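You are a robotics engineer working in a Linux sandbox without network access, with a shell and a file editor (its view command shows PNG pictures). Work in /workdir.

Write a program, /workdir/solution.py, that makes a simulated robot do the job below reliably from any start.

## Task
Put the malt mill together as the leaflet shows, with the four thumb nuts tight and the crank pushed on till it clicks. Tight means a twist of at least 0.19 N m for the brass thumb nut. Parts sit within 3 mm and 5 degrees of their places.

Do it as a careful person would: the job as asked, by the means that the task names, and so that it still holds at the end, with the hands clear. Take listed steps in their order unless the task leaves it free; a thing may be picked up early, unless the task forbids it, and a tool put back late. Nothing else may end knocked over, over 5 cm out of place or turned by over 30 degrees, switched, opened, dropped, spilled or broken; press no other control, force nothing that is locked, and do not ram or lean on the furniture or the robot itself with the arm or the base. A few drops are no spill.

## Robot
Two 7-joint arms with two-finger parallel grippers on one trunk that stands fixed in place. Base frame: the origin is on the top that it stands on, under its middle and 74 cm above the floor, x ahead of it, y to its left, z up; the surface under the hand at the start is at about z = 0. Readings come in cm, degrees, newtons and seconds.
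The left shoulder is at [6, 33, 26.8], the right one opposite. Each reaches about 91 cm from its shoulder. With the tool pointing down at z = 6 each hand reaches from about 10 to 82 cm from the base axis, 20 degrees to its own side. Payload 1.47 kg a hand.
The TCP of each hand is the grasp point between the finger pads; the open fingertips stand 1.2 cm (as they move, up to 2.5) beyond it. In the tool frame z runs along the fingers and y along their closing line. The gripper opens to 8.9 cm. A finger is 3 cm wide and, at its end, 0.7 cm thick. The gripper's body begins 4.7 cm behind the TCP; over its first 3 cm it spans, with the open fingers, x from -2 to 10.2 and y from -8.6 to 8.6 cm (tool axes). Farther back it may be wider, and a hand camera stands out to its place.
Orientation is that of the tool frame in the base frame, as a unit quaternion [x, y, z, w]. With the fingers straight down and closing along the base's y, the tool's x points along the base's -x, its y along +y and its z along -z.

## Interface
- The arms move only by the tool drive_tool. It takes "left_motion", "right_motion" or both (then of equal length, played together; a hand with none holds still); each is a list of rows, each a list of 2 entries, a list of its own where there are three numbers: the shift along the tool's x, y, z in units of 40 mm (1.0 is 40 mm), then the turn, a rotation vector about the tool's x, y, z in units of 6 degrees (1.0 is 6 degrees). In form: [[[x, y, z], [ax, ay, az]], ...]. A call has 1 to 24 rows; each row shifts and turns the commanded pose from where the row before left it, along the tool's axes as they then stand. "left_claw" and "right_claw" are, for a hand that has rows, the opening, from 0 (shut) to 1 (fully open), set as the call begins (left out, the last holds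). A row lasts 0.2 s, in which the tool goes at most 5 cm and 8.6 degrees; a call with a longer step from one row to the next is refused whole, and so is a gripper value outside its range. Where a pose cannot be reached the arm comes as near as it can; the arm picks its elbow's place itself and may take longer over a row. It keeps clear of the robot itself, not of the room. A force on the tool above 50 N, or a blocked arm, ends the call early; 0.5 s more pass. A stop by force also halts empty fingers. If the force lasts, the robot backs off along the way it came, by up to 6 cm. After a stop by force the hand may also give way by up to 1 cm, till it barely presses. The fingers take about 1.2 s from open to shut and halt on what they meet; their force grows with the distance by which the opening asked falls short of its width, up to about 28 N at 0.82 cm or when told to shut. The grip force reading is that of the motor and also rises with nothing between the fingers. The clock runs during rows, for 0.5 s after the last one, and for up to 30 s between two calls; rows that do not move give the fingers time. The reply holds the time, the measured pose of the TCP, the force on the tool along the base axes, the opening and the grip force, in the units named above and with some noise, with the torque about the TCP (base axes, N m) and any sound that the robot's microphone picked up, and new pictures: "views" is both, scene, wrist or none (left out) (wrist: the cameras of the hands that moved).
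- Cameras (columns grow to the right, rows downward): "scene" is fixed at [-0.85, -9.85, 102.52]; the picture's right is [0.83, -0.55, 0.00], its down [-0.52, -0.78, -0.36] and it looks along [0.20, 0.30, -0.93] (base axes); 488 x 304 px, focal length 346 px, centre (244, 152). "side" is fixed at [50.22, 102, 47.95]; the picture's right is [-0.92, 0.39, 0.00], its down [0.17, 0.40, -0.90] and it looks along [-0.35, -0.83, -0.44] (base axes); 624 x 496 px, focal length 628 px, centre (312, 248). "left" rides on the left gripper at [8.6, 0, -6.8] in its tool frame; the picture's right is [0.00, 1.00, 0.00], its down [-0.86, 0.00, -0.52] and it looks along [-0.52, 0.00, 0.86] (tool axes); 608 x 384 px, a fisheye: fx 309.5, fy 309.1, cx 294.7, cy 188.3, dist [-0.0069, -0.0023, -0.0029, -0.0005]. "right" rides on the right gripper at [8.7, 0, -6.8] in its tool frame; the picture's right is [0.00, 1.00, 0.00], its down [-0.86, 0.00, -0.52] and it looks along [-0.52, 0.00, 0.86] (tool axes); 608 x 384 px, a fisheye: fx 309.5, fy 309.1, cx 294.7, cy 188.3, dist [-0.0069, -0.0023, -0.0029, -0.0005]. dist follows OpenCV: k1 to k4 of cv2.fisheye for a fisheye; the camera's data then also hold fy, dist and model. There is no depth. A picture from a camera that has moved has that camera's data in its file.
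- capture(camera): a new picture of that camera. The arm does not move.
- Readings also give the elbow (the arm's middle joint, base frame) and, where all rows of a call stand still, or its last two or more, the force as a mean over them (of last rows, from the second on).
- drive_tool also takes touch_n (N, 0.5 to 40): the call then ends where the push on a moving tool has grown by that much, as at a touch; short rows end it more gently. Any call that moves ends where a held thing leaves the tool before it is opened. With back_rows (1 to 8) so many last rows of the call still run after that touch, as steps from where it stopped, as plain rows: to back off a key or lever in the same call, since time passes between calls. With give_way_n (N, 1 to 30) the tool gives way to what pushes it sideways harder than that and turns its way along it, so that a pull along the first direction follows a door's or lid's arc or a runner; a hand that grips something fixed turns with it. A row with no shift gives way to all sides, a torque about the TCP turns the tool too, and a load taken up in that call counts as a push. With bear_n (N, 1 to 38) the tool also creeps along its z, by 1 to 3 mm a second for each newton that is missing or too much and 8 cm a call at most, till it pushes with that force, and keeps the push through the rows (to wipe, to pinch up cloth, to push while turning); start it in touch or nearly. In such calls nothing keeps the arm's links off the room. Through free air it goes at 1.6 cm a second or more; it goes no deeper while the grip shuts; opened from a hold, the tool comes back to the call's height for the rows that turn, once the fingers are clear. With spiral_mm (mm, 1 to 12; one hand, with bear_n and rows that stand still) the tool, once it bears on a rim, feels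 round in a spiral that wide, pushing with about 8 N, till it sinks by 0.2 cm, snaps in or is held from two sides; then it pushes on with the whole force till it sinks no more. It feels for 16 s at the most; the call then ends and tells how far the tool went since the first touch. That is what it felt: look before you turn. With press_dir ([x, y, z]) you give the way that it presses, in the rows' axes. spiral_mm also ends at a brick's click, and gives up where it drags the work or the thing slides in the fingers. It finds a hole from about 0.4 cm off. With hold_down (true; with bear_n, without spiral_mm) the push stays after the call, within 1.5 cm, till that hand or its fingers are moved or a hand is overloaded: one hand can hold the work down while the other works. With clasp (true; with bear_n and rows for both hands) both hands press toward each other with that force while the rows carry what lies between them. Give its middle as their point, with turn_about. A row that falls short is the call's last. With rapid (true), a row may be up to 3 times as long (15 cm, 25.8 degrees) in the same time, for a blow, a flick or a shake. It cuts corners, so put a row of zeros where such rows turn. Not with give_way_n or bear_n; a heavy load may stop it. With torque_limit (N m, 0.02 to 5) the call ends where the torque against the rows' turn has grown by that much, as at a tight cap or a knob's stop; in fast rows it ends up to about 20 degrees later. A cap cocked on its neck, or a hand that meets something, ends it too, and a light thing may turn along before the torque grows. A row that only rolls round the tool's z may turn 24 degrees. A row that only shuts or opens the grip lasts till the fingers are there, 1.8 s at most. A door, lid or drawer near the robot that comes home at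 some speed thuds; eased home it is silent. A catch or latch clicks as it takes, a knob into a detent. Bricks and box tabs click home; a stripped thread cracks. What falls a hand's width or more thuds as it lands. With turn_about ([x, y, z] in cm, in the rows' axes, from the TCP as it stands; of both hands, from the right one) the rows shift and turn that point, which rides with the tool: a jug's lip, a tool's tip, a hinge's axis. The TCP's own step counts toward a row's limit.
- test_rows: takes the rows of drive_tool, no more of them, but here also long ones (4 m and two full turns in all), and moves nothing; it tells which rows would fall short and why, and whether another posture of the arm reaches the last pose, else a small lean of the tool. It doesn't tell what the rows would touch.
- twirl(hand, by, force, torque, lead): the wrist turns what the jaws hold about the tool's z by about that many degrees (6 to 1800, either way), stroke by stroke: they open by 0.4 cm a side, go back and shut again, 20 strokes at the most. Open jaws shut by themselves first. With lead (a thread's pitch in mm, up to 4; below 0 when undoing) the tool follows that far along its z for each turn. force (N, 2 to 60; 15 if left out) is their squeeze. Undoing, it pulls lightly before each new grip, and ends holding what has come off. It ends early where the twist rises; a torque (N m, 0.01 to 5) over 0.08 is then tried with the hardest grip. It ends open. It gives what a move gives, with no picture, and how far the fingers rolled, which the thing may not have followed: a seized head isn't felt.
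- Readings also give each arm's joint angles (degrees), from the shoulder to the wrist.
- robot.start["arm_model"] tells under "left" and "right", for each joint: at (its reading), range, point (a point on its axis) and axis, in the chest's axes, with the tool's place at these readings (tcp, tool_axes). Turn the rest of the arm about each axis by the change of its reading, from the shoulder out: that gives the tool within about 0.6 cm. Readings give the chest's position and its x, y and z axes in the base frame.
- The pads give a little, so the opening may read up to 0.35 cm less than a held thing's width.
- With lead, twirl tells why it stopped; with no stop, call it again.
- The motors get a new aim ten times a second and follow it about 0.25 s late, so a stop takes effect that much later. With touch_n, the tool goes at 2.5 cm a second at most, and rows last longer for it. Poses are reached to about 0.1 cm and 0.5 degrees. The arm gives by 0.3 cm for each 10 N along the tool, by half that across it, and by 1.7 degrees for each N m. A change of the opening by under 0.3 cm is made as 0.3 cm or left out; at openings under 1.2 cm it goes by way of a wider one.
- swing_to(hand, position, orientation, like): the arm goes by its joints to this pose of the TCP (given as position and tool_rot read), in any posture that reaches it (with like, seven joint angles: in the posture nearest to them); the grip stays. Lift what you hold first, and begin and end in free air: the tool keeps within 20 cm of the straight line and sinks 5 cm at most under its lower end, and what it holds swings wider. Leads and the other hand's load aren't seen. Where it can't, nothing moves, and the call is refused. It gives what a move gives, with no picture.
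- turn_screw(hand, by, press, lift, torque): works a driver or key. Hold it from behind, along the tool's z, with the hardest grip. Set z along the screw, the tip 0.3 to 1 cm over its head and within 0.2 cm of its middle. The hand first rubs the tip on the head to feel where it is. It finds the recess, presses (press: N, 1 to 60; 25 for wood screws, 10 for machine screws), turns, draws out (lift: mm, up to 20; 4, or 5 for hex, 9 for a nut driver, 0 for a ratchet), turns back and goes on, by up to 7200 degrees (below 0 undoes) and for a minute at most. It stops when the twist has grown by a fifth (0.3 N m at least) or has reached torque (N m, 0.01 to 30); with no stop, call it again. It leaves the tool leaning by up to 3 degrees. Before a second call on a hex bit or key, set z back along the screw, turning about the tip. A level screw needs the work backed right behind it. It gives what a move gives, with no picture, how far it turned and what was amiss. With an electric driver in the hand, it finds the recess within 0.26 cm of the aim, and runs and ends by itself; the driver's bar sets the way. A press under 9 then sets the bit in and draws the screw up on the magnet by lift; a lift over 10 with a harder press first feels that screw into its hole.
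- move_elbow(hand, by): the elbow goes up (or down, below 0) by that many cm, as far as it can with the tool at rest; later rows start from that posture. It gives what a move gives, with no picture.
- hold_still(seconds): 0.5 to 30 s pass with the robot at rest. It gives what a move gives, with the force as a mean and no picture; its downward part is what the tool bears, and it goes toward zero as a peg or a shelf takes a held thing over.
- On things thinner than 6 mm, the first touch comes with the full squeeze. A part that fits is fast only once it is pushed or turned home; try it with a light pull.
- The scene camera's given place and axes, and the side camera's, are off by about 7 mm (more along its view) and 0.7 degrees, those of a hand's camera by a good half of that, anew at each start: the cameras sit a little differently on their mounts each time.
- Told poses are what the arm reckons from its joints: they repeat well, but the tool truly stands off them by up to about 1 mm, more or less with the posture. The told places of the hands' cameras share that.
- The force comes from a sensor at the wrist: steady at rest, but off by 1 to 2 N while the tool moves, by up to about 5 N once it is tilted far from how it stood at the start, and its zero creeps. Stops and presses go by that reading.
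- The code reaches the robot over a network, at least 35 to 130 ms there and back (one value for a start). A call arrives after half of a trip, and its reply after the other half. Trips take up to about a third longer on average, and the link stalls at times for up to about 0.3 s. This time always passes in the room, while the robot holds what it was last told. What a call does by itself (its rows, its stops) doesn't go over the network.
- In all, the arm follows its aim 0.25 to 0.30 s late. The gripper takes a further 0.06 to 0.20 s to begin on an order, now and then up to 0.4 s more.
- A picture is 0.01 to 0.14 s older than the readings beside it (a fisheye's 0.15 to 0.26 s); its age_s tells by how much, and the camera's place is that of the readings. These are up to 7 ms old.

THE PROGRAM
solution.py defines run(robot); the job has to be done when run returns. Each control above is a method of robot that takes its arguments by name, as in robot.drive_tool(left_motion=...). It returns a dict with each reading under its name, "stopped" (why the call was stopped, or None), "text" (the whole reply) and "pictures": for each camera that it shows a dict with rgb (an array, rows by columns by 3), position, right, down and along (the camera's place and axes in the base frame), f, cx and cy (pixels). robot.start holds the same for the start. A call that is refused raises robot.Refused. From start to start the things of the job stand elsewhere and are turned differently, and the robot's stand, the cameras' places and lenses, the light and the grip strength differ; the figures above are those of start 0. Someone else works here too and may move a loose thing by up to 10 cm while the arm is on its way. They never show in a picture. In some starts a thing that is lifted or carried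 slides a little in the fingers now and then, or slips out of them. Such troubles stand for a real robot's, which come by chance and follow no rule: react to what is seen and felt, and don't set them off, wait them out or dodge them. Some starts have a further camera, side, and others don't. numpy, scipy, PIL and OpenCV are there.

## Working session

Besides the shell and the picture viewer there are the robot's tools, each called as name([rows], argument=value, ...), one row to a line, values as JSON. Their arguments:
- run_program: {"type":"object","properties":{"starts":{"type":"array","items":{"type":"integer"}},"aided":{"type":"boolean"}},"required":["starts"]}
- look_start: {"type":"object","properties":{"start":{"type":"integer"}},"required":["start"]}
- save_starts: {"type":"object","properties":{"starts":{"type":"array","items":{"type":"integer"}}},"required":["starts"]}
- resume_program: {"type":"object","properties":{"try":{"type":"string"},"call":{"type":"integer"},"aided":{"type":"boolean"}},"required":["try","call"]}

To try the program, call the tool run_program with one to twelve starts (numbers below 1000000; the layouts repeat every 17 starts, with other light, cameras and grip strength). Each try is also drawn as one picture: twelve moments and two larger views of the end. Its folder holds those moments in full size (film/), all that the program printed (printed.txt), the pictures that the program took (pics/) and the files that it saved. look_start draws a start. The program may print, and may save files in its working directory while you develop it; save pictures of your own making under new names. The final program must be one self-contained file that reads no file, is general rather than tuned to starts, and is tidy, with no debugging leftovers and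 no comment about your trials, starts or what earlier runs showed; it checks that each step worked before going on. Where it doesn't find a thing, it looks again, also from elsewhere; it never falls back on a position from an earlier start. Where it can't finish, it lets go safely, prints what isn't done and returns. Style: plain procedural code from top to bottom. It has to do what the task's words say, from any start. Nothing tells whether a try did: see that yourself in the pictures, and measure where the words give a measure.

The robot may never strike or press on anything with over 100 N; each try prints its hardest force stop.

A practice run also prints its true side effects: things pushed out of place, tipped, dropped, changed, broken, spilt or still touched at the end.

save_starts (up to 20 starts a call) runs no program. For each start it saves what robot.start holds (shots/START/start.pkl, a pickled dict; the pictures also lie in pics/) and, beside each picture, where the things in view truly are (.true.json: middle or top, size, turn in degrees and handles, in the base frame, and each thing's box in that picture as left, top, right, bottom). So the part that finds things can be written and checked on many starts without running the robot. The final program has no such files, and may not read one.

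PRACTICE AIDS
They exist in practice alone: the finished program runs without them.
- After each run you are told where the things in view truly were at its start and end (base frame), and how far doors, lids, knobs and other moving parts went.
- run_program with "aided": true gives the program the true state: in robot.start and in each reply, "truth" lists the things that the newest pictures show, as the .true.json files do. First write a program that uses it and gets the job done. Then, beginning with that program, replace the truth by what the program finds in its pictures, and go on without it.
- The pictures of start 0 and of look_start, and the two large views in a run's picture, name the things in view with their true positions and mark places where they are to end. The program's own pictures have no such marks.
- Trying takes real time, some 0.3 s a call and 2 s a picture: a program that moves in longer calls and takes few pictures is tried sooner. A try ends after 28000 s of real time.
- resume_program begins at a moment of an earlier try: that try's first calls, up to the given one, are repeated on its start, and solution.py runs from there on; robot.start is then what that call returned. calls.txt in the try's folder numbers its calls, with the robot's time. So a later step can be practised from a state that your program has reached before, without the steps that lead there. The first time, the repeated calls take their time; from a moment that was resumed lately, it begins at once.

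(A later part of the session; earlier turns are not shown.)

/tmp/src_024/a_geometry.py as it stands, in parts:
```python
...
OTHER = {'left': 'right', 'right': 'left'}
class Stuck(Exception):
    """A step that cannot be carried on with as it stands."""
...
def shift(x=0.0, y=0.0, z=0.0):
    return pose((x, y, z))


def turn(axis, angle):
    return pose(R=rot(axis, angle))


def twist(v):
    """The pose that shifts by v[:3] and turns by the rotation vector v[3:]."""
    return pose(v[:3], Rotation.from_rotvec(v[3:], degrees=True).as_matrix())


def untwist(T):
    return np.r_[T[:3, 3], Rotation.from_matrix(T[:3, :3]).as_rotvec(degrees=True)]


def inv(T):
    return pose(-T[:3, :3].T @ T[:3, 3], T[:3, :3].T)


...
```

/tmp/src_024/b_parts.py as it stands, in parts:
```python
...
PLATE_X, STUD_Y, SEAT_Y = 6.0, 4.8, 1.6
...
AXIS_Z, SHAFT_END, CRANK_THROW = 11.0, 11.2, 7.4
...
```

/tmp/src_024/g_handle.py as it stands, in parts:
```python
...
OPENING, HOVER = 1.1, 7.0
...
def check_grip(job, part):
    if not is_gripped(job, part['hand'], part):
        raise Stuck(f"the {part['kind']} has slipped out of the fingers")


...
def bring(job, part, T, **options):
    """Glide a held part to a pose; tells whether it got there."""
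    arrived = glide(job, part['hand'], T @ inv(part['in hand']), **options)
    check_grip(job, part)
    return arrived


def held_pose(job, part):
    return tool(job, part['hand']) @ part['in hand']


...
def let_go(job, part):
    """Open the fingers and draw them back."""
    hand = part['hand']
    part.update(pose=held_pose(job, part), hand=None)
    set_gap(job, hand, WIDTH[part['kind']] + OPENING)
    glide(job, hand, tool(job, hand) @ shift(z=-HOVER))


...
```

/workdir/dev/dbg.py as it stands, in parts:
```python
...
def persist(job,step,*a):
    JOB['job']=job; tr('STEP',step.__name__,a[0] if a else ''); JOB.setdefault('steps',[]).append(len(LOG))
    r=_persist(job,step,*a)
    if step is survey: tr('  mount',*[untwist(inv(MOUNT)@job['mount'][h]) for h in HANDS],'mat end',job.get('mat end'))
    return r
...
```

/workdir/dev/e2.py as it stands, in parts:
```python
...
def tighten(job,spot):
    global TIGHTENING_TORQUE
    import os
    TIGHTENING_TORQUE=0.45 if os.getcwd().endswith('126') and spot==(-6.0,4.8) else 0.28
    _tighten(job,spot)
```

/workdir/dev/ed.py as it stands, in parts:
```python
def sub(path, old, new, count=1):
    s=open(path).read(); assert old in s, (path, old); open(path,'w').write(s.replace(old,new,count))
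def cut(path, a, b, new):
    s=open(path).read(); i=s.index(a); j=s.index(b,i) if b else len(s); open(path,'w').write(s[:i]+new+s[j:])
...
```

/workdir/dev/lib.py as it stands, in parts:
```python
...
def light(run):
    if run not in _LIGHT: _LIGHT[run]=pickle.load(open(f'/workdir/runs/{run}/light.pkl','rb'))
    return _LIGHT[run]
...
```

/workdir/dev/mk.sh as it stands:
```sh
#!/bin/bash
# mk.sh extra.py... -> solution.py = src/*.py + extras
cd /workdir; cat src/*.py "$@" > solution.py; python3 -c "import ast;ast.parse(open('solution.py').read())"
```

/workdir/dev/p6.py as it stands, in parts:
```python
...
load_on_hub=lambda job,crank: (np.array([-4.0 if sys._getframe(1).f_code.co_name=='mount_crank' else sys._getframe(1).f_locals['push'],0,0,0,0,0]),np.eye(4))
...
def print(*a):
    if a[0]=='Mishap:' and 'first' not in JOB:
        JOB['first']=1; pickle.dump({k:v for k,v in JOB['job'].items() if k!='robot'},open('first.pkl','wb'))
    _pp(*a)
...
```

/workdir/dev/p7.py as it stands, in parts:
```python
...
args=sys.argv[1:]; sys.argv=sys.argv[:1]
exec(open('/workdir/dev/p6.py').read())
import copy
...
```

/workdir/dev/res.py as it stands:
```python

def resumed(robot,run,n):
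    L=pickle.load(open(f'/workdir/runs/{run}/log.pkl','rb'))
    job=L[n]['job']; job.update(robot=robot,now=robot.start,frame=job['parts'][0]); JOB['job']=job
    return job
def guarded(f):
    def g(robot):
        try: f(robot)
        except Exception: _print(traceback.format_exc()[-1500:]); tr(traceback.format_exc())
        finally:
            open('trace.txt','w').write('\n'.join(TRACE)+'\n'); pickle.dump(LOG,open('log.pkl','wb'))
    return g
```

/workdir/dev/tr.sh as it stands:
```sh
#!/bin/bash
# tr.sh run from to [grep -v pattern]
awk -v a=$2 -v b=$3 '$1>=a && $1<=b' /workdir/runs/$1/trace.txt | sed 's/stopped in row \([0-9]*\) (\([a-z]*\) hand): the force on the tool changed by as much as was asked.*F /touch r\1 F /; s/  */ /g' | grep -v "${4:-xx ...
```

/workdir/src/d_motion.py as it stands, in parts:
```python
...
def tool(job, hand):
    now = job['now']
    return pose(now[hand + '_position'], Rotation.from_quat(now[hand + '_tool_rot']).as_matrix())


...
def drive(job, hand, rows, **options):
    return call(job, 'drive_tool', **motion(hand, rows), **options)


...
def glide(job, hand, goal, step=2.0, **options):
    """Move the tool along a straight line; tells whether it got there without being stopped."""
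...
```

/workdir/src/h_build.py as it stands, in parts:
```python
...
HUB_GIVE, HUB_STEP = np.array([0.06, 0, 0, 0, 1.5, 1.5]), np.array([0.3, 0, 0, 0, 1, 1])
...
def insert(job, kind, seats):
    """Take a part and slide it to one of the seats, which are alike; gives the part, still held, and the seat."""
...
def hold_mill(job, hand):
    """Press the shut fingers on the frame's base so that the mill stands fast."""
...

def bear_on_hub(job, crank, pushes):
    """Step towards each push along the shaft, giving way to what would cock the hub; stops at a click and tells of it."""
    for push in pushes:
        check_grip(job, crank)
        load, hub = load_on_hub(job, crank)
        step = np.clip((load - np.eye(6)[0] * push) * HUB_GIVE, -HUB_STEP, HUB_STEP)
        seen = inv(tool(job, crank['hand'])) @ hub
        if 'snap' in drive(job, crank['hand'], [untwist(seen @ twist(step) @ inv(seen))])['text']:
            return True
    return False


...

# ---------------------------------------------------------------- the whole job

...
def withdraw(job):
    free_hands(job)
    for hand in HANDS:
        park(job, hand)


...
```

```bash
cd /workdir && grep -n "STEP mount_crank" runs/024_start212/trace.txt; grep -A95 "STEP mount_crank" runs/024_start212/trace.txt | cut -c1-150 | sed 's/  */ /g' | tail -60; echo; grep -A95 "STEP mount_crank" runs/024_start205/trace.txt | cut -c1-150 | sed 's/  */ /g' | tail -32
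```

```text
302: 555  1175 STEP mount_crank 
 593 1226 load [ 5.7 3.94 0.3 0.01 -0.07 0.31] [ 9.75 -1.37 10.91] 2.52
 594 1227 load [ 3.76 2.91 0.9 -0.06 -0.01 0.32] [ 9.86 -1.47 10.99] 2.48
 595 1228 load [-0.58 2.67 0.6 -0.03 -0. 0.57] [ 9.97 -1.54 11.01] 2.45
 596 1228 load [-3.38 2.94 -0.2 -0.06 -0.1 0.71] [10.02 -1.57 11.03] 2.45
 597 1230 load [-2.31 0.17 1.2 -0.07 -0.07 0.21] [10.11 -1.62 11.06] 2.40
 598 1230 load [-2.51 -0.81 1.6 -0.04 -0.01 0.08] [10.2 -1.64 11.06] 2.40
 599 1231 load [-2.71 -0.77 1.8 -0.03 -0.05 0.09] [10.2 -1.64 11.05] 2.40
 600 1232 load [-2.48 -1.13 1.4 -0.02 -0.05 0.14] [10.34 -1.59 11.02] 2.40
 601 1233 load [-2.71 -1.28 1.7 0.01 -0.08 0.14] [10.35 -1.58 11.02] 2.40
 603 1235 load [-1. 0.1 0.3 -0.04 -0.02 0.1 ] [10.55 -1.6 10.95] 2.40
 604 1238 text: heard: pop
 604 1238 PRINT Mishap: the crank has not clicked home
 613 1252 path right 0.80 1 0.0s
 616 1258 plan plan_from crank [28.33 0.37] ('right', 19, 'pitch 25', array([32.2, 11.7])) 0.1s
 616 1258 path left 0.80 1 0.0s
 620 1268 match take crank 0.81 169 [28.46 0.22 1.21] -81.4
 623 1271 match take crank 0.81 168 [28.45 0.22 1.2 ] -81.4
 625 1274 took crank right 2.40 28.00
 628 1278 search crank 0.88 [-0.1 0.05 0.12 0.28 0.51 0.03]
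 628 1278 match sight_frame frame 0.54 85 [31.78 21.33 -0.02] -77.4
 630 1282 search crank 0.88 [-0.11 0.06 0.14 0.36 0.48 0.12]
 630 1282 match sight_frame frame 0.67 245 [31.96 21.18 -0.06] -78.8
 632 1284 search crank 0.89 [-0.11 0.06 0.14 0.42 0.46 0.16]
 632 1284 match sight_frame frame 0.66 209 [31.83 21.22 -0.05] -78.0
 634 1288 STOP stopped in row 8 (right hand): the force on the tool changed by as much as was asked; the commanded pose now l F [0.8, 0.6, -1.0] T 
 634 1288 inserted [ 0.31 0.09 -0.04 -0.2 -0.16 -0.4 ] F [-0.42 0.91 -1. ] T [-0.12, 0.07, 0.09]
 638 1298 hold left [-2.2 -1.1 20. ] [-9.57 4.99 3.96] 0.5s
 638 1298 load [-0.03 0.82 0.5 -0.05 0.04 0.02] [10.66 -1.6 10.98] 2.40
 639 1299 load [ 2.29 0.23 0.81 -0.03 0.01 -0.13] [10.45 -1.57 10.96] 2.40
 640 1300 load [ 6.48 -0.76 0.53 -0. 0.03 -0.44] [10.37 -1.55 10.94] 2.40
 641 1301 load [ 8.84 -1.16 1.44 0.06 0.1 -0.4 ] [10.36 -1.54 10.94] 2.40
 642 1302 load [ 8.98 -0.99 1.25 -0.01 -0.12 -0.29] [10.3 -1.49 10.93] 2.40
 643 1302 load [11.07 0.62 0.26 -0.04 0.12 -0.21] [10.21 -1.45 10.91] 2.45
 644 1303 load [11.45 0.53 1.06 -0.01 0.1 -0.23] [10.21 -1.45 10.9 ] 2.45
 645 1304 load [13.66 -0.14 1.77 -0. 0.01 -0.29] [10.16 -1.42 10.89] 2.45
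 646 1305 load [12.52 1.23 1.87 0.02 -0.05 -0.11] [10.16 -1.43 10.89] 2.45
 647 1306 load [14.79 0.34 1.08 -0.04 0.16 -0.27] [10.07 -1.42 10.94] 2.48
 648 1307 load [14.82 0.53 2.28 0.01 -0.02 -0.24] [10.04 -1.39 10.96] 2.48
 649 1308 load [15.67 1.17 1.99 0.01 0.02 -0.27] [10. -1.36 10.94] 2.48
 650 1309 load [17.17 1.98 2.3 -0.05 0.14 -0.27] [ 9.86 -1.25 10.91] 2.52
 651 1309 load [17.89 2.44 1.9 -0.03 0.09 -0.28] [ 9.79 -1.17 10.93] 2.55
 652 1310 load [18.08 2.4 1.9 -0.03 0.08 -0.23] [ 9.76 -1.14 10.92] 2.55
 653 1311 load [18.89 2.84 1.91 0. 0.07 -0.22] [ 9.65 -1.11 10.92] 2.60
 654 1312 text: heard: snap
 654 1312 load [19.17 3.19 1.91 -0.02 0.07 -0.26] [ 9.55 -1.13 10.92] 2.55
 655 1313 load [14.83 3.91 0.99 -0.06 0.05 0.01] [ 9.51 -1.14 10.94] 2.60
 656 1314 load [10.53 3.9 1.66 -0.02 -0. 0.2 ] [ 9.57 -1.21 10.96] 2.60
 657 1315 load [6.83 4.28 0.65 0.02 0.03 0.37] [ 9.59 -1.26 10.96] 2.55
 658 1315 load [ 4.4 3.87 0.53 -0.06 0.07 0.41] [ 9.67 -1.34 11.02] 2.52
 659 1316 load [ 1.27 4.53 0.42 -0.04 0.03 0.69] [ 9.79 -1.44 11.07] 2.48
 660 1317 load [-1.76 3.75 0.1 -0.04 -0.02 0.73] [ 9.89 -1.52 11.11] 2.45
 661 1318 load [-2.35 1. 1.69 -0.05 -0.04 0.4 ] [10.04 -1.62 11.05] 2.40
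 662 1319 load [-2.51 0.22 0.39 -0.05 0.15 0.26] [10.08 -1.69 11.05] 2.40
 663 1320 load [-1.1 -0.8 1.39 -0.03 -0.06 0.08] [10.37 -1.6 11.02] 2.40
 664 1320 load [-3.07 -0.48 1.18 -0.04 -0.06 0.23] [10.48 -1.61 11.06] 2.40
 665 1321 load [-2.06 -1.51 1.09 -0.01 0.16 0.01] [10.48 -1.62 11.06] 2.40
 667 1324 load [-4.65 -0.66 1.87 -0.01 -0.14 0.24] [10.49 -1.62 11.04] 2.40
 671 1330 path left 0.80 1 0.0s
 672 1332 path right 0.80 1 0.0s
 673 1334 PRINT The mill is put together.

 654 1255 load [ 7.3 0.72 1.3 0.02 -0.01 -0.27] [10.35 -1.54 11.03] 2.40
 655 1256 load [ 8.09 1.65 0.3 0.04 -0.04 -0.25] [10.31 -1.53 11.08] 2.40
 656 1257 load [ 8.68 1.5 0.9 0. 0.02 -0.21] [10.29 -1.52 11.08] 2.40
 657 1258 load [10.17 2.46 1.6 0.01 -0.02 -0.12] [10.23 -1.5 11.12] 2.40
 658 1258 load [10.17 2.46 1.4 -0.01 -0. -0.12] [10.23 -1.5 11.12] 2.40
 659 1259 load [13.53 2.95 1.1 -0.06 0.06 -0.3 ] [10.17 -1.46 11.11] 2.45
 660 1260 load [12.61 2.74 2.7 -0.05 -0.01 -0.13] [10.15 -1.44 11.11] 2.45
 661 1261 load [14.3 2.58 2.2 0.05 -0.02 -0.21] [10.11 -1.42 11.1 ] 2.45
 662 1262 load [14.24 2.99 1.5 -0.04 0.13 -0.16] [10.09 -1.43 11.11] 2.45
 663 1263 load [15.75 3.05 2.8 0.01 -0.07 -0.24] [10.03 -1.39 11.11] 2.48
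 664 1264 load [17.18 3.31 2.9 0.05 -0.08 -0.31] [ 9.96 -1.35 11.1 ] 2.48
 665 1264 load [15.59 3.46 1.9 -0.04 0.05 -0.15] [ 9.95 -1.36 11.1 ] 2.48
 666 1265 load [18.29 4.42 2.9 0.05 -0.06 -0.29] [ 9.88 -1.33 11.11] 2.52
 667 1266 load [18.04 4.94 2.5 0.06 -0.06 -0.19] [ 9.69 -1.23 11.08] 2.55
 668 1267 load [18.75 5.07 1.7 0.02 -0.03 -0.2 ] [ 9.66 -1.22 11.08] 2.55
 669 1268 text: heard: snap
 669 1268 load [20.9 5.47 1.4 -0.07 0.11 -0.34] [ 9.55 -1.17 11.06] 2.55
 670 1269 load [13.46 7.48 0.89 0.01 -0.07 0.34] [ 9.5 -1.15 11.08] 2.55
 671 1270 load [ 9.88 6.81 0.39 0.01 -0.04 0.37] [ 9.51 -1.16 11.08] 2.55
 672 1270 load [ 6.72 6.3 0.19 0.02 -0.05 0.4 ] [ 9.62 -1.25 11.09] 2.52
 673 1271 load [ 4.75 4.58 0.5 0.01 -0.03 0.33] [ 9.8 -1.39 11.25] 2.48
 674 1272 load [ 1.15 3.71 1. -0.05 -0.05 0.49] [ 9.88 -1.46 11.28] 2.45
 675 1273 load [-2.87 3.68 0.1 0.03 0.01 0.72] [ 9.96 -1.55 11.34] 2.45
 676 1274 load [-2.46 1.64 2.9 0. -0.1 0.31] [10.03 -1.59 11.37] 2.40
 677 1275 load [-3.85 0.76 2.4 -0.02 -0. 0.23] [10.09 -1.62 11.37] 2.40
 678 1276 load [-3.51 1.13 1.7 -0.03 -0.06 0.21] [10.22 -1.63 11.28] 2.40
 679 1276 load [-2.76 -0.54 1.6 0.02 -0.07 0.07] [10.23 -1.63 11.22] 2.40
 680 1277 load [-2.17 -0.7 1. 0.01 -0.04 0.05] [10.44 -1.6 11.16] 2.40
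 682 1280 load [-2.71 -1.05 0.6 0.01 -0.03 0.1 ] [10.46 -1.63 11.2 ] 2.40
 686 1285 path left 0.80 1 0.0s
 687 1288 path right 0.80 1 0.0s
 688 1291 PRINT The mill is put together.
```

```bash
cd /workdir && ls runs/024_start212 runs/024_start212/film | head -40; cat dev/ed.py; df -h /workdir | tail -1; free -m | head -2; du -sh runs
```

```text
runs/024_start212:
calls.txt
film
film.png
light.pkl
pics
printed.txt
solution.py
trace.txt
views

runs/024_start212/film:
00_0s.png
01_37s.png
02_99s.png
03_159s.png
04_223s.png
05_314s.png
06_438s.png
07_609s.png
08_802s.png
09_996s.png
10_1168s.png
11_1334s.png
def sub(path, old, new, count=1):
    s=open(path).read(); assert old in s, (path, old); open(path,'w').write(s.replace(old,new,count))
def cut(path, a, b, new):
    s=open(path).read(); i=s.index(a); j=s.index(b,i) if b else len(s); open(path,'w').write(s[:i]+new+s[j:])
A,B,C,D,S,F,G,H=['/workdir/src/'+n+'.py' for n in 'a_geometry b_parts c_arm d_motion e_sight f_find g_handle h_build'.split()]
/dev/vda        252G  8.1G   74G  10% /
               total        used        free      shared  buff/cache   available
Mem:            3984         359        2896          13         968        3625
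6.4G	runs
```

```bash
cd /workdir && cat > /tmp/e.py <<'EOF'
exec(open('/workdir/dev/ed.py').read())
cut(H, 'def bear_on_hub(', '# ---------------------------------------------------------------- the whole job', '''def bear_on_hub(job, crank, push):
    """Step towards a push along the shaft, giving way to what would cock the hub; gives the push reached and whether it clicked."""
    load, hub = load_on_hub(job, crank)
    step = np.clip((load - np.eye(6)[0] * push) * HUB_GIVE, -HUB_STEP, HUB_STEP)
    seen = inv(tool(job, crank['hand'])) @ hub
    heard = drive(job, crank['hand'], [untwist(seen @ twist(step) @ inv(seen))])['text']
    check_grip(job, crank)
    return load_on_hub(job, crank)[0][0], 'snap' in heard


def mount_crank(job):
    """Push the crank onto the drive shaft until it clicks, try it with a light pull, and slide the roller back to the middle of its play."""
    crank, seat = insert(job, 'crank', [shift(9.4, -SEAT_Y, AXIS_Z)])
    helper, outward = OTHER[crank['hand']], job['frame']['pose'][:3, 0]
    try:
        hold_mill(job, helper)
    except Stuck as mishap:
        print('Mishap:', mishap)
    clicked = any(bear_on_hub(job, crank, push)[1] for push in np.linspace(8, 29, 24))
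    holds = any(bear_on_hub(job, crank, -7)[0] < -5 for _ in range(16))
    bring(job, crank, shift(*outward * (-0.4 if clicked and holds else 4)) @ held_pose(job, crank), step=0.4)
    glide(job, helper, tool(job, helper) @ shift(z=-HOVER))
    if not (clicked and holds):
        raise Stuck('the crank has not clicked home')
    let_go(job, crank)
    crank.update(on=job['frame'], seat=seat @ turn(0, -90 if crank['kind'] == 'crank' else 90))


''')
EOF
python3 /tmp/e.py && sed -n 1,200p dev/p6.py
```

```text
# offline: whole sequence with a kinematic stand-in (no vision, no contact)
import glob,sys,os,pickle,time
src=''.join(open(f).read() for f in sorted(glob.glob('/workdir/src/*.py')))+open('/workdir/dev/dbg.py').read()
exec(compile(src,'all','exec'))
L=open('/workdir/dev/lib.py').read(); exec(L[L.index('def truth_parts'):L.index('def survey_run')])
MATEND=[62,62,67,62,62,62,67,67,67,57,57,62,62,62,67,56.5,62]
def stack():
    f=sys._getframe(); o=[]
    while f: o.append(f.f_code.co_name); f=f.f_back
    return o
inside=lambda n: n in stack()
class Fake:
    class Refused(Exception): pass
    def __init__(s,start):
        st=pickle.load(open(f'/workdir/shots/{start}/start.pkl','rb')); s.q={h:np.array(st[h+'_joint angles']) for h in HANDS}; s.gap={h:8.88 for h in HANDS}; s.t=0; s.start=s.state(); s.low=99
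    def state(s,**k):
        r=dict(stopped=None,text='',pictures={},t=s.t)
        for h in HANDS:
            T=tool_at(h,s.q[h]); r.update({h+'_position':T[:3,3],h+'_tool_rot':Rotation.from_matrix(T[:3,:3]).as_quat(),h+'_joint angles':s.q[h],h+'_finger_gap':s.gap[h],h+'_contact_force':[0,0,0],h+'_ft_torque':[0,0,0],h+'_grip_force':0})
        r.update(k); return r
    def swing_to(s,hand,position,orientation,like):
        s.t+=1+abs(s.q[hand]-like).max()/50; s.q[hand]=np.array(like); return s.state()
    def test_rows(s,**a): return dict(text='')
    def twirl(s,**a): s.t+=25; s.gap[a['hand']]=3.6; return s.state(stopped='torque asked for')
    def drive_tool(s,**a):
        h='left' if 'left_motion' in a else 'right'; job=JOB['job']; T=tool_at(h,s.q[h]); s.t+=0.6
        if h+'_claw' in a:
            g=a[h+'_claw']*FULL_GAP; s.t+=0.5
            if g==0:
                near=[p for p in job['parts'] if p['kind'] in WIDTH and (p.get('hand')==h or (not p.get('hand') and distance_to(solids_of(p),carry(T,[(x,y,z) for x in (-1,0,1) for y in np.linspace(-.5,.5,9)*s.gap[h] for z in (1.6,2.2)])).min()<0.15))]
                near.sort(key=lambda p:(p.get('hand')!=h,p['kind']!='nut',p['kind'] in('frame','cradle')))
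                g=WIDTH[near[0]['kind']] if near else 0
            s.gap[h]=g
        for d,r in a[h+'_motion']:
            v=np.r_[np.array(d)*4,np.array(r)*6]; s.t+=max(0.2,norm(v[:3])/2.5*('touch_n' in a))
            if not v.any(): continue
            if 'touch_n' in a and inside('press_bar'): v=v*5/5.4
            T=T@twist(v); P=follow(h,s.q[h],T)
            if P is None: tr('  FAKE cannot follow',s.q[h],stack()[4:9]); return s.state(text='out of reach')
            s.q[h]=P[-1]
            room=arm_room(job,h,P[-1:],tool_balls(job,h))[0]
            if room<0.5: tr('  FAKE arm room',room,stack()[4:9])
        if a.get('hold_down'): s.held=True; tr('  HELD',carry(inv(job['frame']['pose']),T[:3,3]),T[:3,2],h,'room',arm_room(job,h,s.q[h][None],tool_balls(job,h)))
        if inside('bear_on_hub'): return s.state(text='heard: snap')
        if a.get('torque_limit'): return s.state(stopped='torque')
        return s.state()
load_on_hub=lambda job,crank: (np.array([-4.0 if sys._getframe(1).f_code.co_name=='mount_crank' else sys._getframe(1).f_locals['push'],0,0,0,0,0]),np.eye(4))
look=lambda job,hand: {'hand':hand}
refine=lambda *a,**k: None
match=lambda *a,**k: (0.8,100)
search=lambda *a,**k: 0.8
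def survey(job):
    T=truth_of(S)
    for p in job['parts']:
        q=next(q for q in T if q['kind']==p['kind']); T.remove(q) if False else T.pop([id(x) for x in T].index(id(q))); p.update(pose=q['pose'],lost=False)
    job['mount']={h:MOUNT for h in HANDS}; job['mat end']=MATEND[S%17]; job['room']=np.array([*ROOM,box((-99,99),(job['mat end']+3,199),(0,10.5))])
_pp=print
def print(*a):
    if a[0]=='Mishap:' and 'first' not in JOB:
        JOB['first']=1; pickle.dump({k:v for k,v in JOB['job'].items() if k!='robot'},open('first.pkl','wb'))
    _pp(*a)
for S in map(int,sys.argv[1:]):
    os.makedirs(f'/workdir/fake/{S}',exist_ok=True); os.chdir(f'/workdir/fake/{S}'); LOG.clear(); TRACE.clear(); JOB.clear(); t=time.time(); os.path.exists('first.pkl') and os.remove('first.pkl')
    R=Fake(S); run(R); os.remove('log.pkl'); pickle.dump({k:v for k,v in JOB['job'].items() if k!='robot'},open('last.pkl','wb'))
    _print('layout',S,'sim %.0f real %.0f'%(R.t,time.time()-t),'takes',sum('took' in l for l in TRACE),'fake',sum('FAKE' in l for l in TRACE),'frame',JOB['job']['frame']['pose'][:2,3],round(yaw_of(JOB['job']['frame']['pose'])),flush=True)
```

```bash
cd /workdir && cat > /tmp/e.py <<'EOF'
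exec(open('/workdir/dev/ed.py').read())
sub(H,'(-0.4 if clicked and holds else 4)','(-0.4 if clicked and holds else 3)')
sub('/workdir/dev/p6.py',"np.array([-4.0 if sys._getframe(1).f_code.co_name=='mount_crank' else sys._getframe(1).f_locals['push'],0,0,0,0,0])","np.array([sys._getframe(1).f_locals['push'],0,0,0,0,0])")
sub('/workdir/dev/res.py',"""    L=pickle.load(open(f'/workdir/runs/{run}/log.pkl','rb'))""","""    import os
    f=f'/workdir/runs/{run}/light.pkl'
    L=pickle.load(open(f if os.path.exists(f) else f.replace('light','log'),'rb'))""")
EOF
python3 /tmp/e.py && python3 dev/p6.py 0 && cat dev/split.py && dev/tr.sh 024_start204 150 185
```

```text
#302 The mill is put together.
layout 0 sim 597 real 23 takes 14 fake 0 frame [29. 15.] -60
# split a big log into a light log (no pictures) and one file per picture
import pickle,sys,os
for run in sys.argv[1:]:
    d='/workdir/runs/'+run; L=pickle.load(open(d+'/log.pkl','rb')); os.makedirs(d+'/views',exist_ok=True)
    for k,e in enumerate(L):
        if e['reply'].get('pictures'):
            pickle.dump(e['reply']['pictures'],open(f'{d}/views/{k+1}.pkl','wb')); e['has']=list(e['reply']['pictures'])
        e['reply']['pictures']={}
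    pickle.dump(L,open(d+'/light.pkl','wb')); del L; os.remove(d+'/log.pkl')
 151 292 took bar left 1.59 27.90
 156 298 search bar 0.73 [-0.08 0.04 0. 0.11 -0.2 0.13]
 156 298 match sight_frame frame 0.63 534 [28.48 15.08 -0. ] -59.2
 158 301 search bar 0.71 [-0.08 0.05 0. 0.16 -0.23 0.11]
 158 301 match sight_frame frame 0.63 549 [28.51 15.09 0.03] -59.2
 160 305 STOP touch r9 F [-0.7, 0.4, 0.4] T [-0.09, -0.06, 0.02]
 160 305 inserted [-0.1 -0.03 1.25 0.16 0.1 0.06] F [-0.7 -0.39 0.4 ] T [-0.09, -0.06, 0.02]
 163 308 match mount_part bar 0.50 177 off [ -6.06 0.11 11.33 0.57 -2.49 -179.91]
 163 308 STEP press_bar (-6.0, 0)
 166 314 STOP touch r12 F [-0.3, 0.2, 0.2] T [-0.04, 0.01, -0.01]
 166 314 pressed z 1.14
 169 319 STOP touch r12 F [-0.8, 0.6, 0.9] T [-0.09, -0.09, -0.01]
 169 319 pressed z 1.26
 172 324 STOP touch r12 F [-0.3, -0.2, 0.0] T [0.02, -0.05, -0.01]
 172 324 pressed z 1.16
 173 325 PRINT Mishap: a bar does not lie on its block
 178 336 STOP touch r12 F [-1.0, 0.6, 0.6] T [-0.02, -0.05, -0.01]
 178 336 pressed z 1.12
 181 342 STOP touch r12 F [-1.1, 1.0, 1.1] T [-0.07, -0.11, 0.0]
 181 342 pressed z 1.25
 184 346 STOP touch r12 F [-0.4, 0.6, -0.4] T [-0.09, -0.07, -0.02]
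 184 346 pressed z 1.16
 185 347 PRINT Mishap: a bar does not lie on its block
```

```bash
cd /workdir && cat > dev/r5.py <<'EOF'
@guarded
def run(robot):
    job=resumed(robot,'024_start204',163)
    persist(job,press_bar,(-6.0,0))
    withdraw(job)
EOF
python3 - <<'EOF'
import pickle
L=pickle.load(open('/workdir/runs/024_start204/light.pkl','rb'))
print([(p['kind'],bool(p.get('on')),p.get('hand')) for p in L[163]['job']['parts']])
EOF
dev/mk.sh dev/dbg.py dev/res.py dev/r5.py; sed -n 160,166p runs/024_start204/calls.txt | cut -c1-150
```

```text
[('frame', False, None), ('leaflet', False, None), ('hopper', False, None), ('drive', True, None), ('idler', True, None), ('cradle', False, None), ('crank', False, None), ('block', True, None), ('bar', True, None), ('block', True, None), ('bar', False, None), ('nut', False, None), ('nut', False, None), ('nut', False, None), ('nut', False, None)]
160 304.9 s drive_tool
161 306.1 s drive_tool
162 307.6 s drive_tool
163 308.4 s drive_tool
164 309.9 s drive_tool
165 311.0 s swing_to
166 314.1 s drive_tool
```

resume_program(try="024_start204", call=163)

```text
start 204: the program ran to its end; ended at 343 s after 21 calls; force stops 0; side effects: none; picture: runs/025_start204/film.png
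truly, at the start (base frame, cm): mill frame middle [33.3, 16.6, 7.3], turned 94.0 degrees; bronze bearing block middle [20.6, 33.4, 1.1], turned -56.0 degrees; black bearing bar middle [36.3, 33.8, 1.4], turned 90.0 degrees; bronze bearing block middle [17.9, 45.5, 1.1], turned 85.0 degrees; black bearing bar middle [36.1, 38.5, 1.4], turned -100.0 degrees; long drive roller middle [21.9, -10.5, 2.2], turned 169.0 degrees; short idler roller middle [29.0, -10.7, 2.2], turned 169.0 degrees; grain hopper middle [40.4, 54.5, 5.0], turned 32.0 degrees; brass thumb nut middle [5.9, -7.8, 0.9], turned 116.0 degrees; brass thumb nut middle [10.0, 16.8, 0.9], turned -28.0 degrees; brass thumb nut middle [5.8, 10.8, 0.9], turned -66.0 degrees; brass thumb nut middle [17.0, 7.4, 0.9], turned 160.0 degrees; red handled crank middle [41.3, -3.8, 1.2], turned -25.0 degrees; mill leaflet middle [59.1, 22.0, 13.3], turned -90.0 degrees; roller cradle middle [25.5, -10.0, 1.1], turned -101.0 degrees; red banded airlock middle [42.2, 68.5, 5.5], turned 90.0 degrees
truly, at the end (base frame, cm): mill frame middle [28.5, 15.2, 7.3], turned -59.0 degrees; bronze bearing block middle [25.3, 20.4, 9.9], turned -59.0 degrees; black bearing bar middle [25.3, 20.4, 12.4], turned 121.0 degrees; bronze bearing block middle [31.5, 10.1, 9.9], turned -59.0 degrees; black bearing bar middle [36.1, 38.5, 1.4], turned -100.0 degrees; long drive roller middle [27.8, 13.3, 11.0], turned 31.0 degrees; short idler roller middle [29.8, 16.0, 11.0], turned -149.0 degrees; grain hopper middle [40.4, 54.5, 5.0], turned 32.0 degrees; brass thumb nut middle [5.9, -7.8, 0.9], turned 116.0 degrees; brass thumb nut middle [10.0, 16.8, 0.9], turned -28.0 degrees; brass thumb nut middle [5.8, 10.8, 0.9], turned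 -66.0 degrees; brass thumb nut middle [17.0, 7.4, 0.9], turned 160.0 degrees; red handled crank middle [41.3, -3.8, 1.2], turned -25.0 degrees; yellow bung middle [20.7, 68.5, 1.6], turned 90.0 degrees; yellow dust cap middle [28.0, 75.5, 0.6], turned 90.0 degrees; blue dust cap middle [28.0, 68.5, 0.6], turned 90.0 degrees
```

```bash
cd /workdir && dev/tr.sh 025_start204 0 30
dev/mk.sh dev/dbg.py; rm -rf /tmp/src_026; cp -r src /tmp/src_026
```

```text
 0 308 STEP press_bar (-6.0, 0)
 3 314 STOP touch r12 F [-0.8, 0.6, 0.4] T [-0.05, -0.01, -0.02]
 3 314 pressed z 1.27
 18 337 STOP touch r14 F [-1.0, 0.9, 0.5] T [-0.09, -0.06, -0.02]
 18 337 pressed z 0.01
 19 338 path left 0.80 1 0.0s
```

run_program(starts=[213,216,217,218])

```text
start 213: the program ran to its end; ended at 999 s after 496 calls; force stops 0; side effects: none; picture: runs/026_start213/film.png
truly, at the start (base frame, cm): mill frame middle [30.4, 18.0, 7.3], turned -96.0 degrees; bronze bearing block middle [11.9, 12.1, 1.1], turned -58.0 degrees; black bearing bar middle [36.8, 35.3, 1.4], turned -67.0 degrees; bronze bearing block middle [21.7, 36.5, 1.1], turned -87.0 degrees; black bearing bar middle [37.2, 47.6, 1.4], turned 178.0 degrees; long drive roller middle [21.4, -10.8, 2.2], turned 179.0 degrees; short idler roller middle [28.4, -9.8, 2.2], turned 179.0 degrees; grain hopper middle [22.2, 51.3, 5.0], turned 17.0 degrees; brass thumb nut middle [13.1, -16.0, 0.9], turned -108.0 degrees; brass thumb nut middle [36.4, -1.5, 0.9], turned -164.0 degrees; brass thumb nut middle [36.3, -14.4, 0.9], turned -81.0 degrees; brass thumb nut middle [43.6, 13.2, 0.9], turned -78.0 degrees; red handled crank middle [48.1, -8.8, 1.2], turned -13.0 degrees; mill leaflet middle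 [58.8, 23.9, 13.3], turned -88.0 degrees; roller cradle middle [24.9, -9.7, 1.1], turned -91.0 degrees
truly, at the end (base frame, cm): mill frame middle [29.0, 15.0, 7.3], turned -59.0 degrees; bronze bearing block middle [25.8, 20.1, 9.9], turned -59.0 degrees; black bearing bar middle [25.9, 20.1, 12.4], turned -59.0 degrees; bronze bearing block middle [32.1, 9.9, 9.9], turned -59.0 degrees; black bearing bar middle [32.1, 9.9, 12.4], turned -58.0 degrees; long drive roller middle [28.3, 13.0, 11.0], turned -148.0 degrees; short idler roller middle [30.3, 15.9, 11.0], turned -149.0 degrees; grain hopper middle [28.9, 15.0, 17.6], turned -59.0 degrees; brass thumb nut middle [30.0, 22.6, 13.4], turned -67.0 degrees; brass thumb nut middle [36.2, 12.3, 13.4], turned 174.0 degrees; brass thumb nut middle [21.8, 17.7, 13.4], turned -40.0 degrees; brass thumb nut middle [27.9, 7.4, 13.4], turned -106.0 degrees; red handled crank middle [34.8, 2.0, 7.3], turned -149.0 degrees; yellow bung middle [20.7, 63.5, 1.6], turned 90.0 degrees; red dust cap middle [28.0, 77.5, 0.6], turned 90.0 degrees; white airlock bell middle [34.7, 70.5, 2.1], turned 90.0 degrees
#496 The mill is put together.

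start 216: the program ran to its end; ended at 1095 s after 543 calls; force stops 0; side effects: none; picture: runs/026_start216/film.png
truly, at the start (base frame, cm): mill frame middle [26.8, 17.9, 7.3], turned 180.0 degrees; bronze bearing block middle [11.7, 17.4, 1.1], turned -17.0 degrees; black bearing bar middle [22.9, 35.0, 1.4], turned 83.0 degrees; bronze bearing block middle [14.6, 49.1, 1.1], turned -4.0 degrees; black bearing bar middle [46.4, 44.5, 1.4], turned 179.0 degrees; long drive roller middle [17.9, -7.2, 2.2], turned 178.0 degrees; short idler roller middle [24.9, -6.3, 2.2], turned 178.0 degrees; grain hopper middle [33.7, 48.9, 5.0], turned 63.0 degrees; brass thumb nut middle [34.1, 32.8, 0.9], turned -119.0 degrees; brass thumb nut middle [7.1, 3.6, 0.9], turned 80.0 degrees; brass thumb nut middle [31.2, -17.0, 0.9], turned 23.0 degrees; brass thumb nut middle [46.9, -3.8, 0.9], turned -16.0 degrees; red handled crank middle [37.1, -1.2, 1.2], turned 29.0 degrees; mill leaflet middle [59.4, 22.5, 13.3], turned -87.0 degrees; red banded airlock middle [42.2, 68.5, 5.5], turned 90.0 degrees; roller cradle middle [21.3, -6.2, 1.1], turned -92.0 degrees
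truly, at the end (base frame, cm): mill frame middle [29.0, 16.1, 7.3], turned -60.0 degrees; bronze bearing block middle [26.1, 21.3, 9.9], turned -60.0 degrees; black bearing bar middle [26.1, 21.2, 12.4], turned 120.0 degrees; bronze bearing block middle [32.0, 10.9, 9.9], turned -61.0 degrees; black bearing bar middle [32.0, 10.9, 12.4], turned 119.0 degrees; long drive roller middle [28.4, 14.1, 11.0], turned -150.0 degrees; short idler roller middle [30.5, 16.8, 11.0], turned -150.0 degrees; grain hopper middle [29.1, 16.0, 17.6], turned 120.0 degrees; brass thumb nut middle [27.9, 8.5, 13.4], turned -54.0 degrees; brass thumb nut middle [30.2, 23.7, 13.4], turned 23.0 degrees; brass thumb nut middle [36.2, 13.3, 13.4], turned 29.0 degrees; brass thumb nut middle [21.9, 18.9, 13.4], turned 55.0 degrees; red handled crank middle [34.8, 3.0, 7.3], turned 30.0 degrees; red bung middle [20.7, 75.5, 1.6], turned 90.0 degrees; yellow bung middle [20.7, 68.5, 1.6], turned 90.0 degrees; blue bung middle [20.7, 82.5, 1.6], turned 90.0 degrees
#253 Mishap: the fingers cannot get round the nut
#260 Mishap: the nut is not where it was
#543 The mill is put together.

start 217: the program ran to its end; ended at 1231 s after 652 calls; force stops 0; side effects: none; picture: runs/026_start217/film.png
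truly, at the start (base frame, cm): mill frame middle [29.5, 12.9, 7.3], turned -178.0 degrees; bronze bearing block middle [21.5, 30.2, 1.1], turned -66.0 degrees; black bearing bar middle [35.8, 28.9, 1.4], turned -103.0 degrees; bronze bearing block middle [21.5, 40.2, 1.1], turned -105.0 degrees; black bearing bar middle [36.9, 36.6, 1.4], turned -88.0 degrees; long drive roller middle [22.2, -7.0, 2.2], turned 171.0 degrees; short idler roller middle [29.3, -7.0, 2.2], turned 171.0 degrees; grain hopper middle [25.0, 52.3, 5.0], turned -170.0 degrees; brass thumb nut middle [9.6, -0.9, 0.9], turned -168.0 degrees; brass thumb nut middle [5.2, 19.0, 0.9], turned 164.0 degrees; brass thumb nut middle [21.1, 23.7, 0.9], turned 90.0 degrees; brass thumb nut middle [14.5, 15.1, 0.9], turned -63.0 degrees; red handled crank middle [40.4, -9.3, 1.2], turned 17.0 degrees; mill leaflet middle [59.8, 23.2, 13.3], turned -88.0 degrees; roller cradle middle [25.8, -6.4, 1.1], turned -99.0 degrees; red banded airlock middle [42.2, 68.5, 5.5], turned 90.0 degrees
truly, at the end (base frame, cm): mill frame middle [29.8, 15.1, 7.3], turned -61.0 degrees; bronze bearing block middle [27.0, 20.3, 9.9], turned -61.0 degrees; black bearing bar middle [26.9, 20.4, 12.4], turned -61.0 degrees; bronze bearing block middle [32.8, 9.8, 9.9], turned -61.0 degrees; black bearing bar middle [32.8, 9.8, 12.4], turned -61.0 degrees; long drive roller middle [29.2, 13.1, 11.0], turned -151.0 degrees; short idler roller middle [31.3, 15.7, 11.0], turned -151.0 degrees; grain hopper middle [29.9, 15.1, 17.6], turned 118.0 degrees; brass thumb nut middle [28.5, 7.5, 13.4], turned 166.0 degrees; brass thumb nut middle [36.9, 12.1, 13.4], turned 46.0 degrees; brass thumb nut middle [31.1, 22.7,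 13.4], turned -81.0 degrees; brass thumb nut middle [22.7, 18.0, 13.4], turned -85.0 degrees; red handled crank middle [35.5, 1.9, 7.3], turned 30.0 degrees; white airlock bell middle [34.7, 75.5, 2.1], turned 90.0 degrees; white airlock bell middle [34.7, 68.5, 2.1], turned 90.0 degrees; red dust cap middle [28.0, 82.5, 0.6], turned 90.0 degrees
#80 Mishap: the block is not where it was
#315 Mishap: the nut has slipped out of the fingers
#652 The mill is put together.

start 218: the program ran to its end; ended at 1074 s after 529 calls; force stops 0; side effects: none; picture: runs/026_start218/film.png
truly, at the start (base frame, cm): mill frame middle [28.8, 25.7, 7.3], turned -87.0 degrees; bronze bearing block middle [44.4, 13.3, 1.1], turned 7.0 degrees; black bearing bar middle [43.8, 26.9, 1.4], turned 142.0 degrees; bronze bearing block middle [20.8, 44.6, 1.1], turned -87.0 degrees; black bearing bar middle [37.1, 48.4, 1.4], turned -80.0 degrees; long drive roller middle [21.1, -2.3, 2.2], turned 169.0 degrees; short idler roller middle [28.2, -2.4, 2.2], turned 169.0 degrees; grain hopper middle [20.5, 57.2, 5.0], turned 86.0 degrees; brass thumb nut middle [30.6, 39.5, 0.9], turned 136.0 degrees; brass thumb nut middle [15.9, 23.1, 0.9], turned 138.0 degrees; brass thumb nut middle [13.0, 17.8, 0.9], turned -152.0 degrees; brass thumb nut middle [11.8, 8.3, 0.9], turned -157.0 degrees; red handled crank middle [46.4, -0.6, 1.2], turned 13.0 degrees; mill leaflet middle [59.7, 30.7, 13.3], turned -90.0 degrees; roller cradle middle [24.7, -1.8, 1.1], turned -101.0 degrees; red banded airlock middle [42.2, 73.5, 5.5], turned 90.0 degrees
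truly, at the end (base frame, cm): mill frame middle [31.1, 19.0, 7.3], turned -78.0 degrees; bronze bearing block middle [29.9, 24.9, 9.9], turned 102.0 degrees; black bearing bar middle [32.5, 13.2, 12.4], turned 102.0 degrees; bronze bearing block middle [32.5, 13.2, 9.9], turned -78.0 degrees; black bearing bar middle [29.9, 25.0, 12.4], turned -78.0 degrees; long drive roller middle [30.0, 17.4, 11.0], turned -168.0 degrees; short idler roller middle [32.8, 19.4, 11.0], turned -168.0 degrees; grain hopper middle [31.1, 19.0, 17.6], turned 103.0 degrees; brass thumb nut middle [27.8, 12.1, 13.4], turned 60.0 degrees; brass thumb nut middle [34.5, 25.9, 13.4], turned 87.0 degrees; brass thumb nut middle [37.1, 14.2, 13.4], turned 167.0 degrees; brass thumb nut middle [25.2, 23.9, 13.4], turned 161.0 degrees; red handled crank middle [32.7, 4.9, 7.3], turned -168.0 degrees; white airlock bell middle [34.7, 73.5, 2.1], turned 90.0 degrees; blue bung middle [20.7, 87.5, 1.6], turned 90.0 degrees; white airlock bell middle [34.7, 80.5, 2.1], turned 90.0 degrees
#260 Mishap: the fingers cannot get round the nut
#529 The mill is put together.
```

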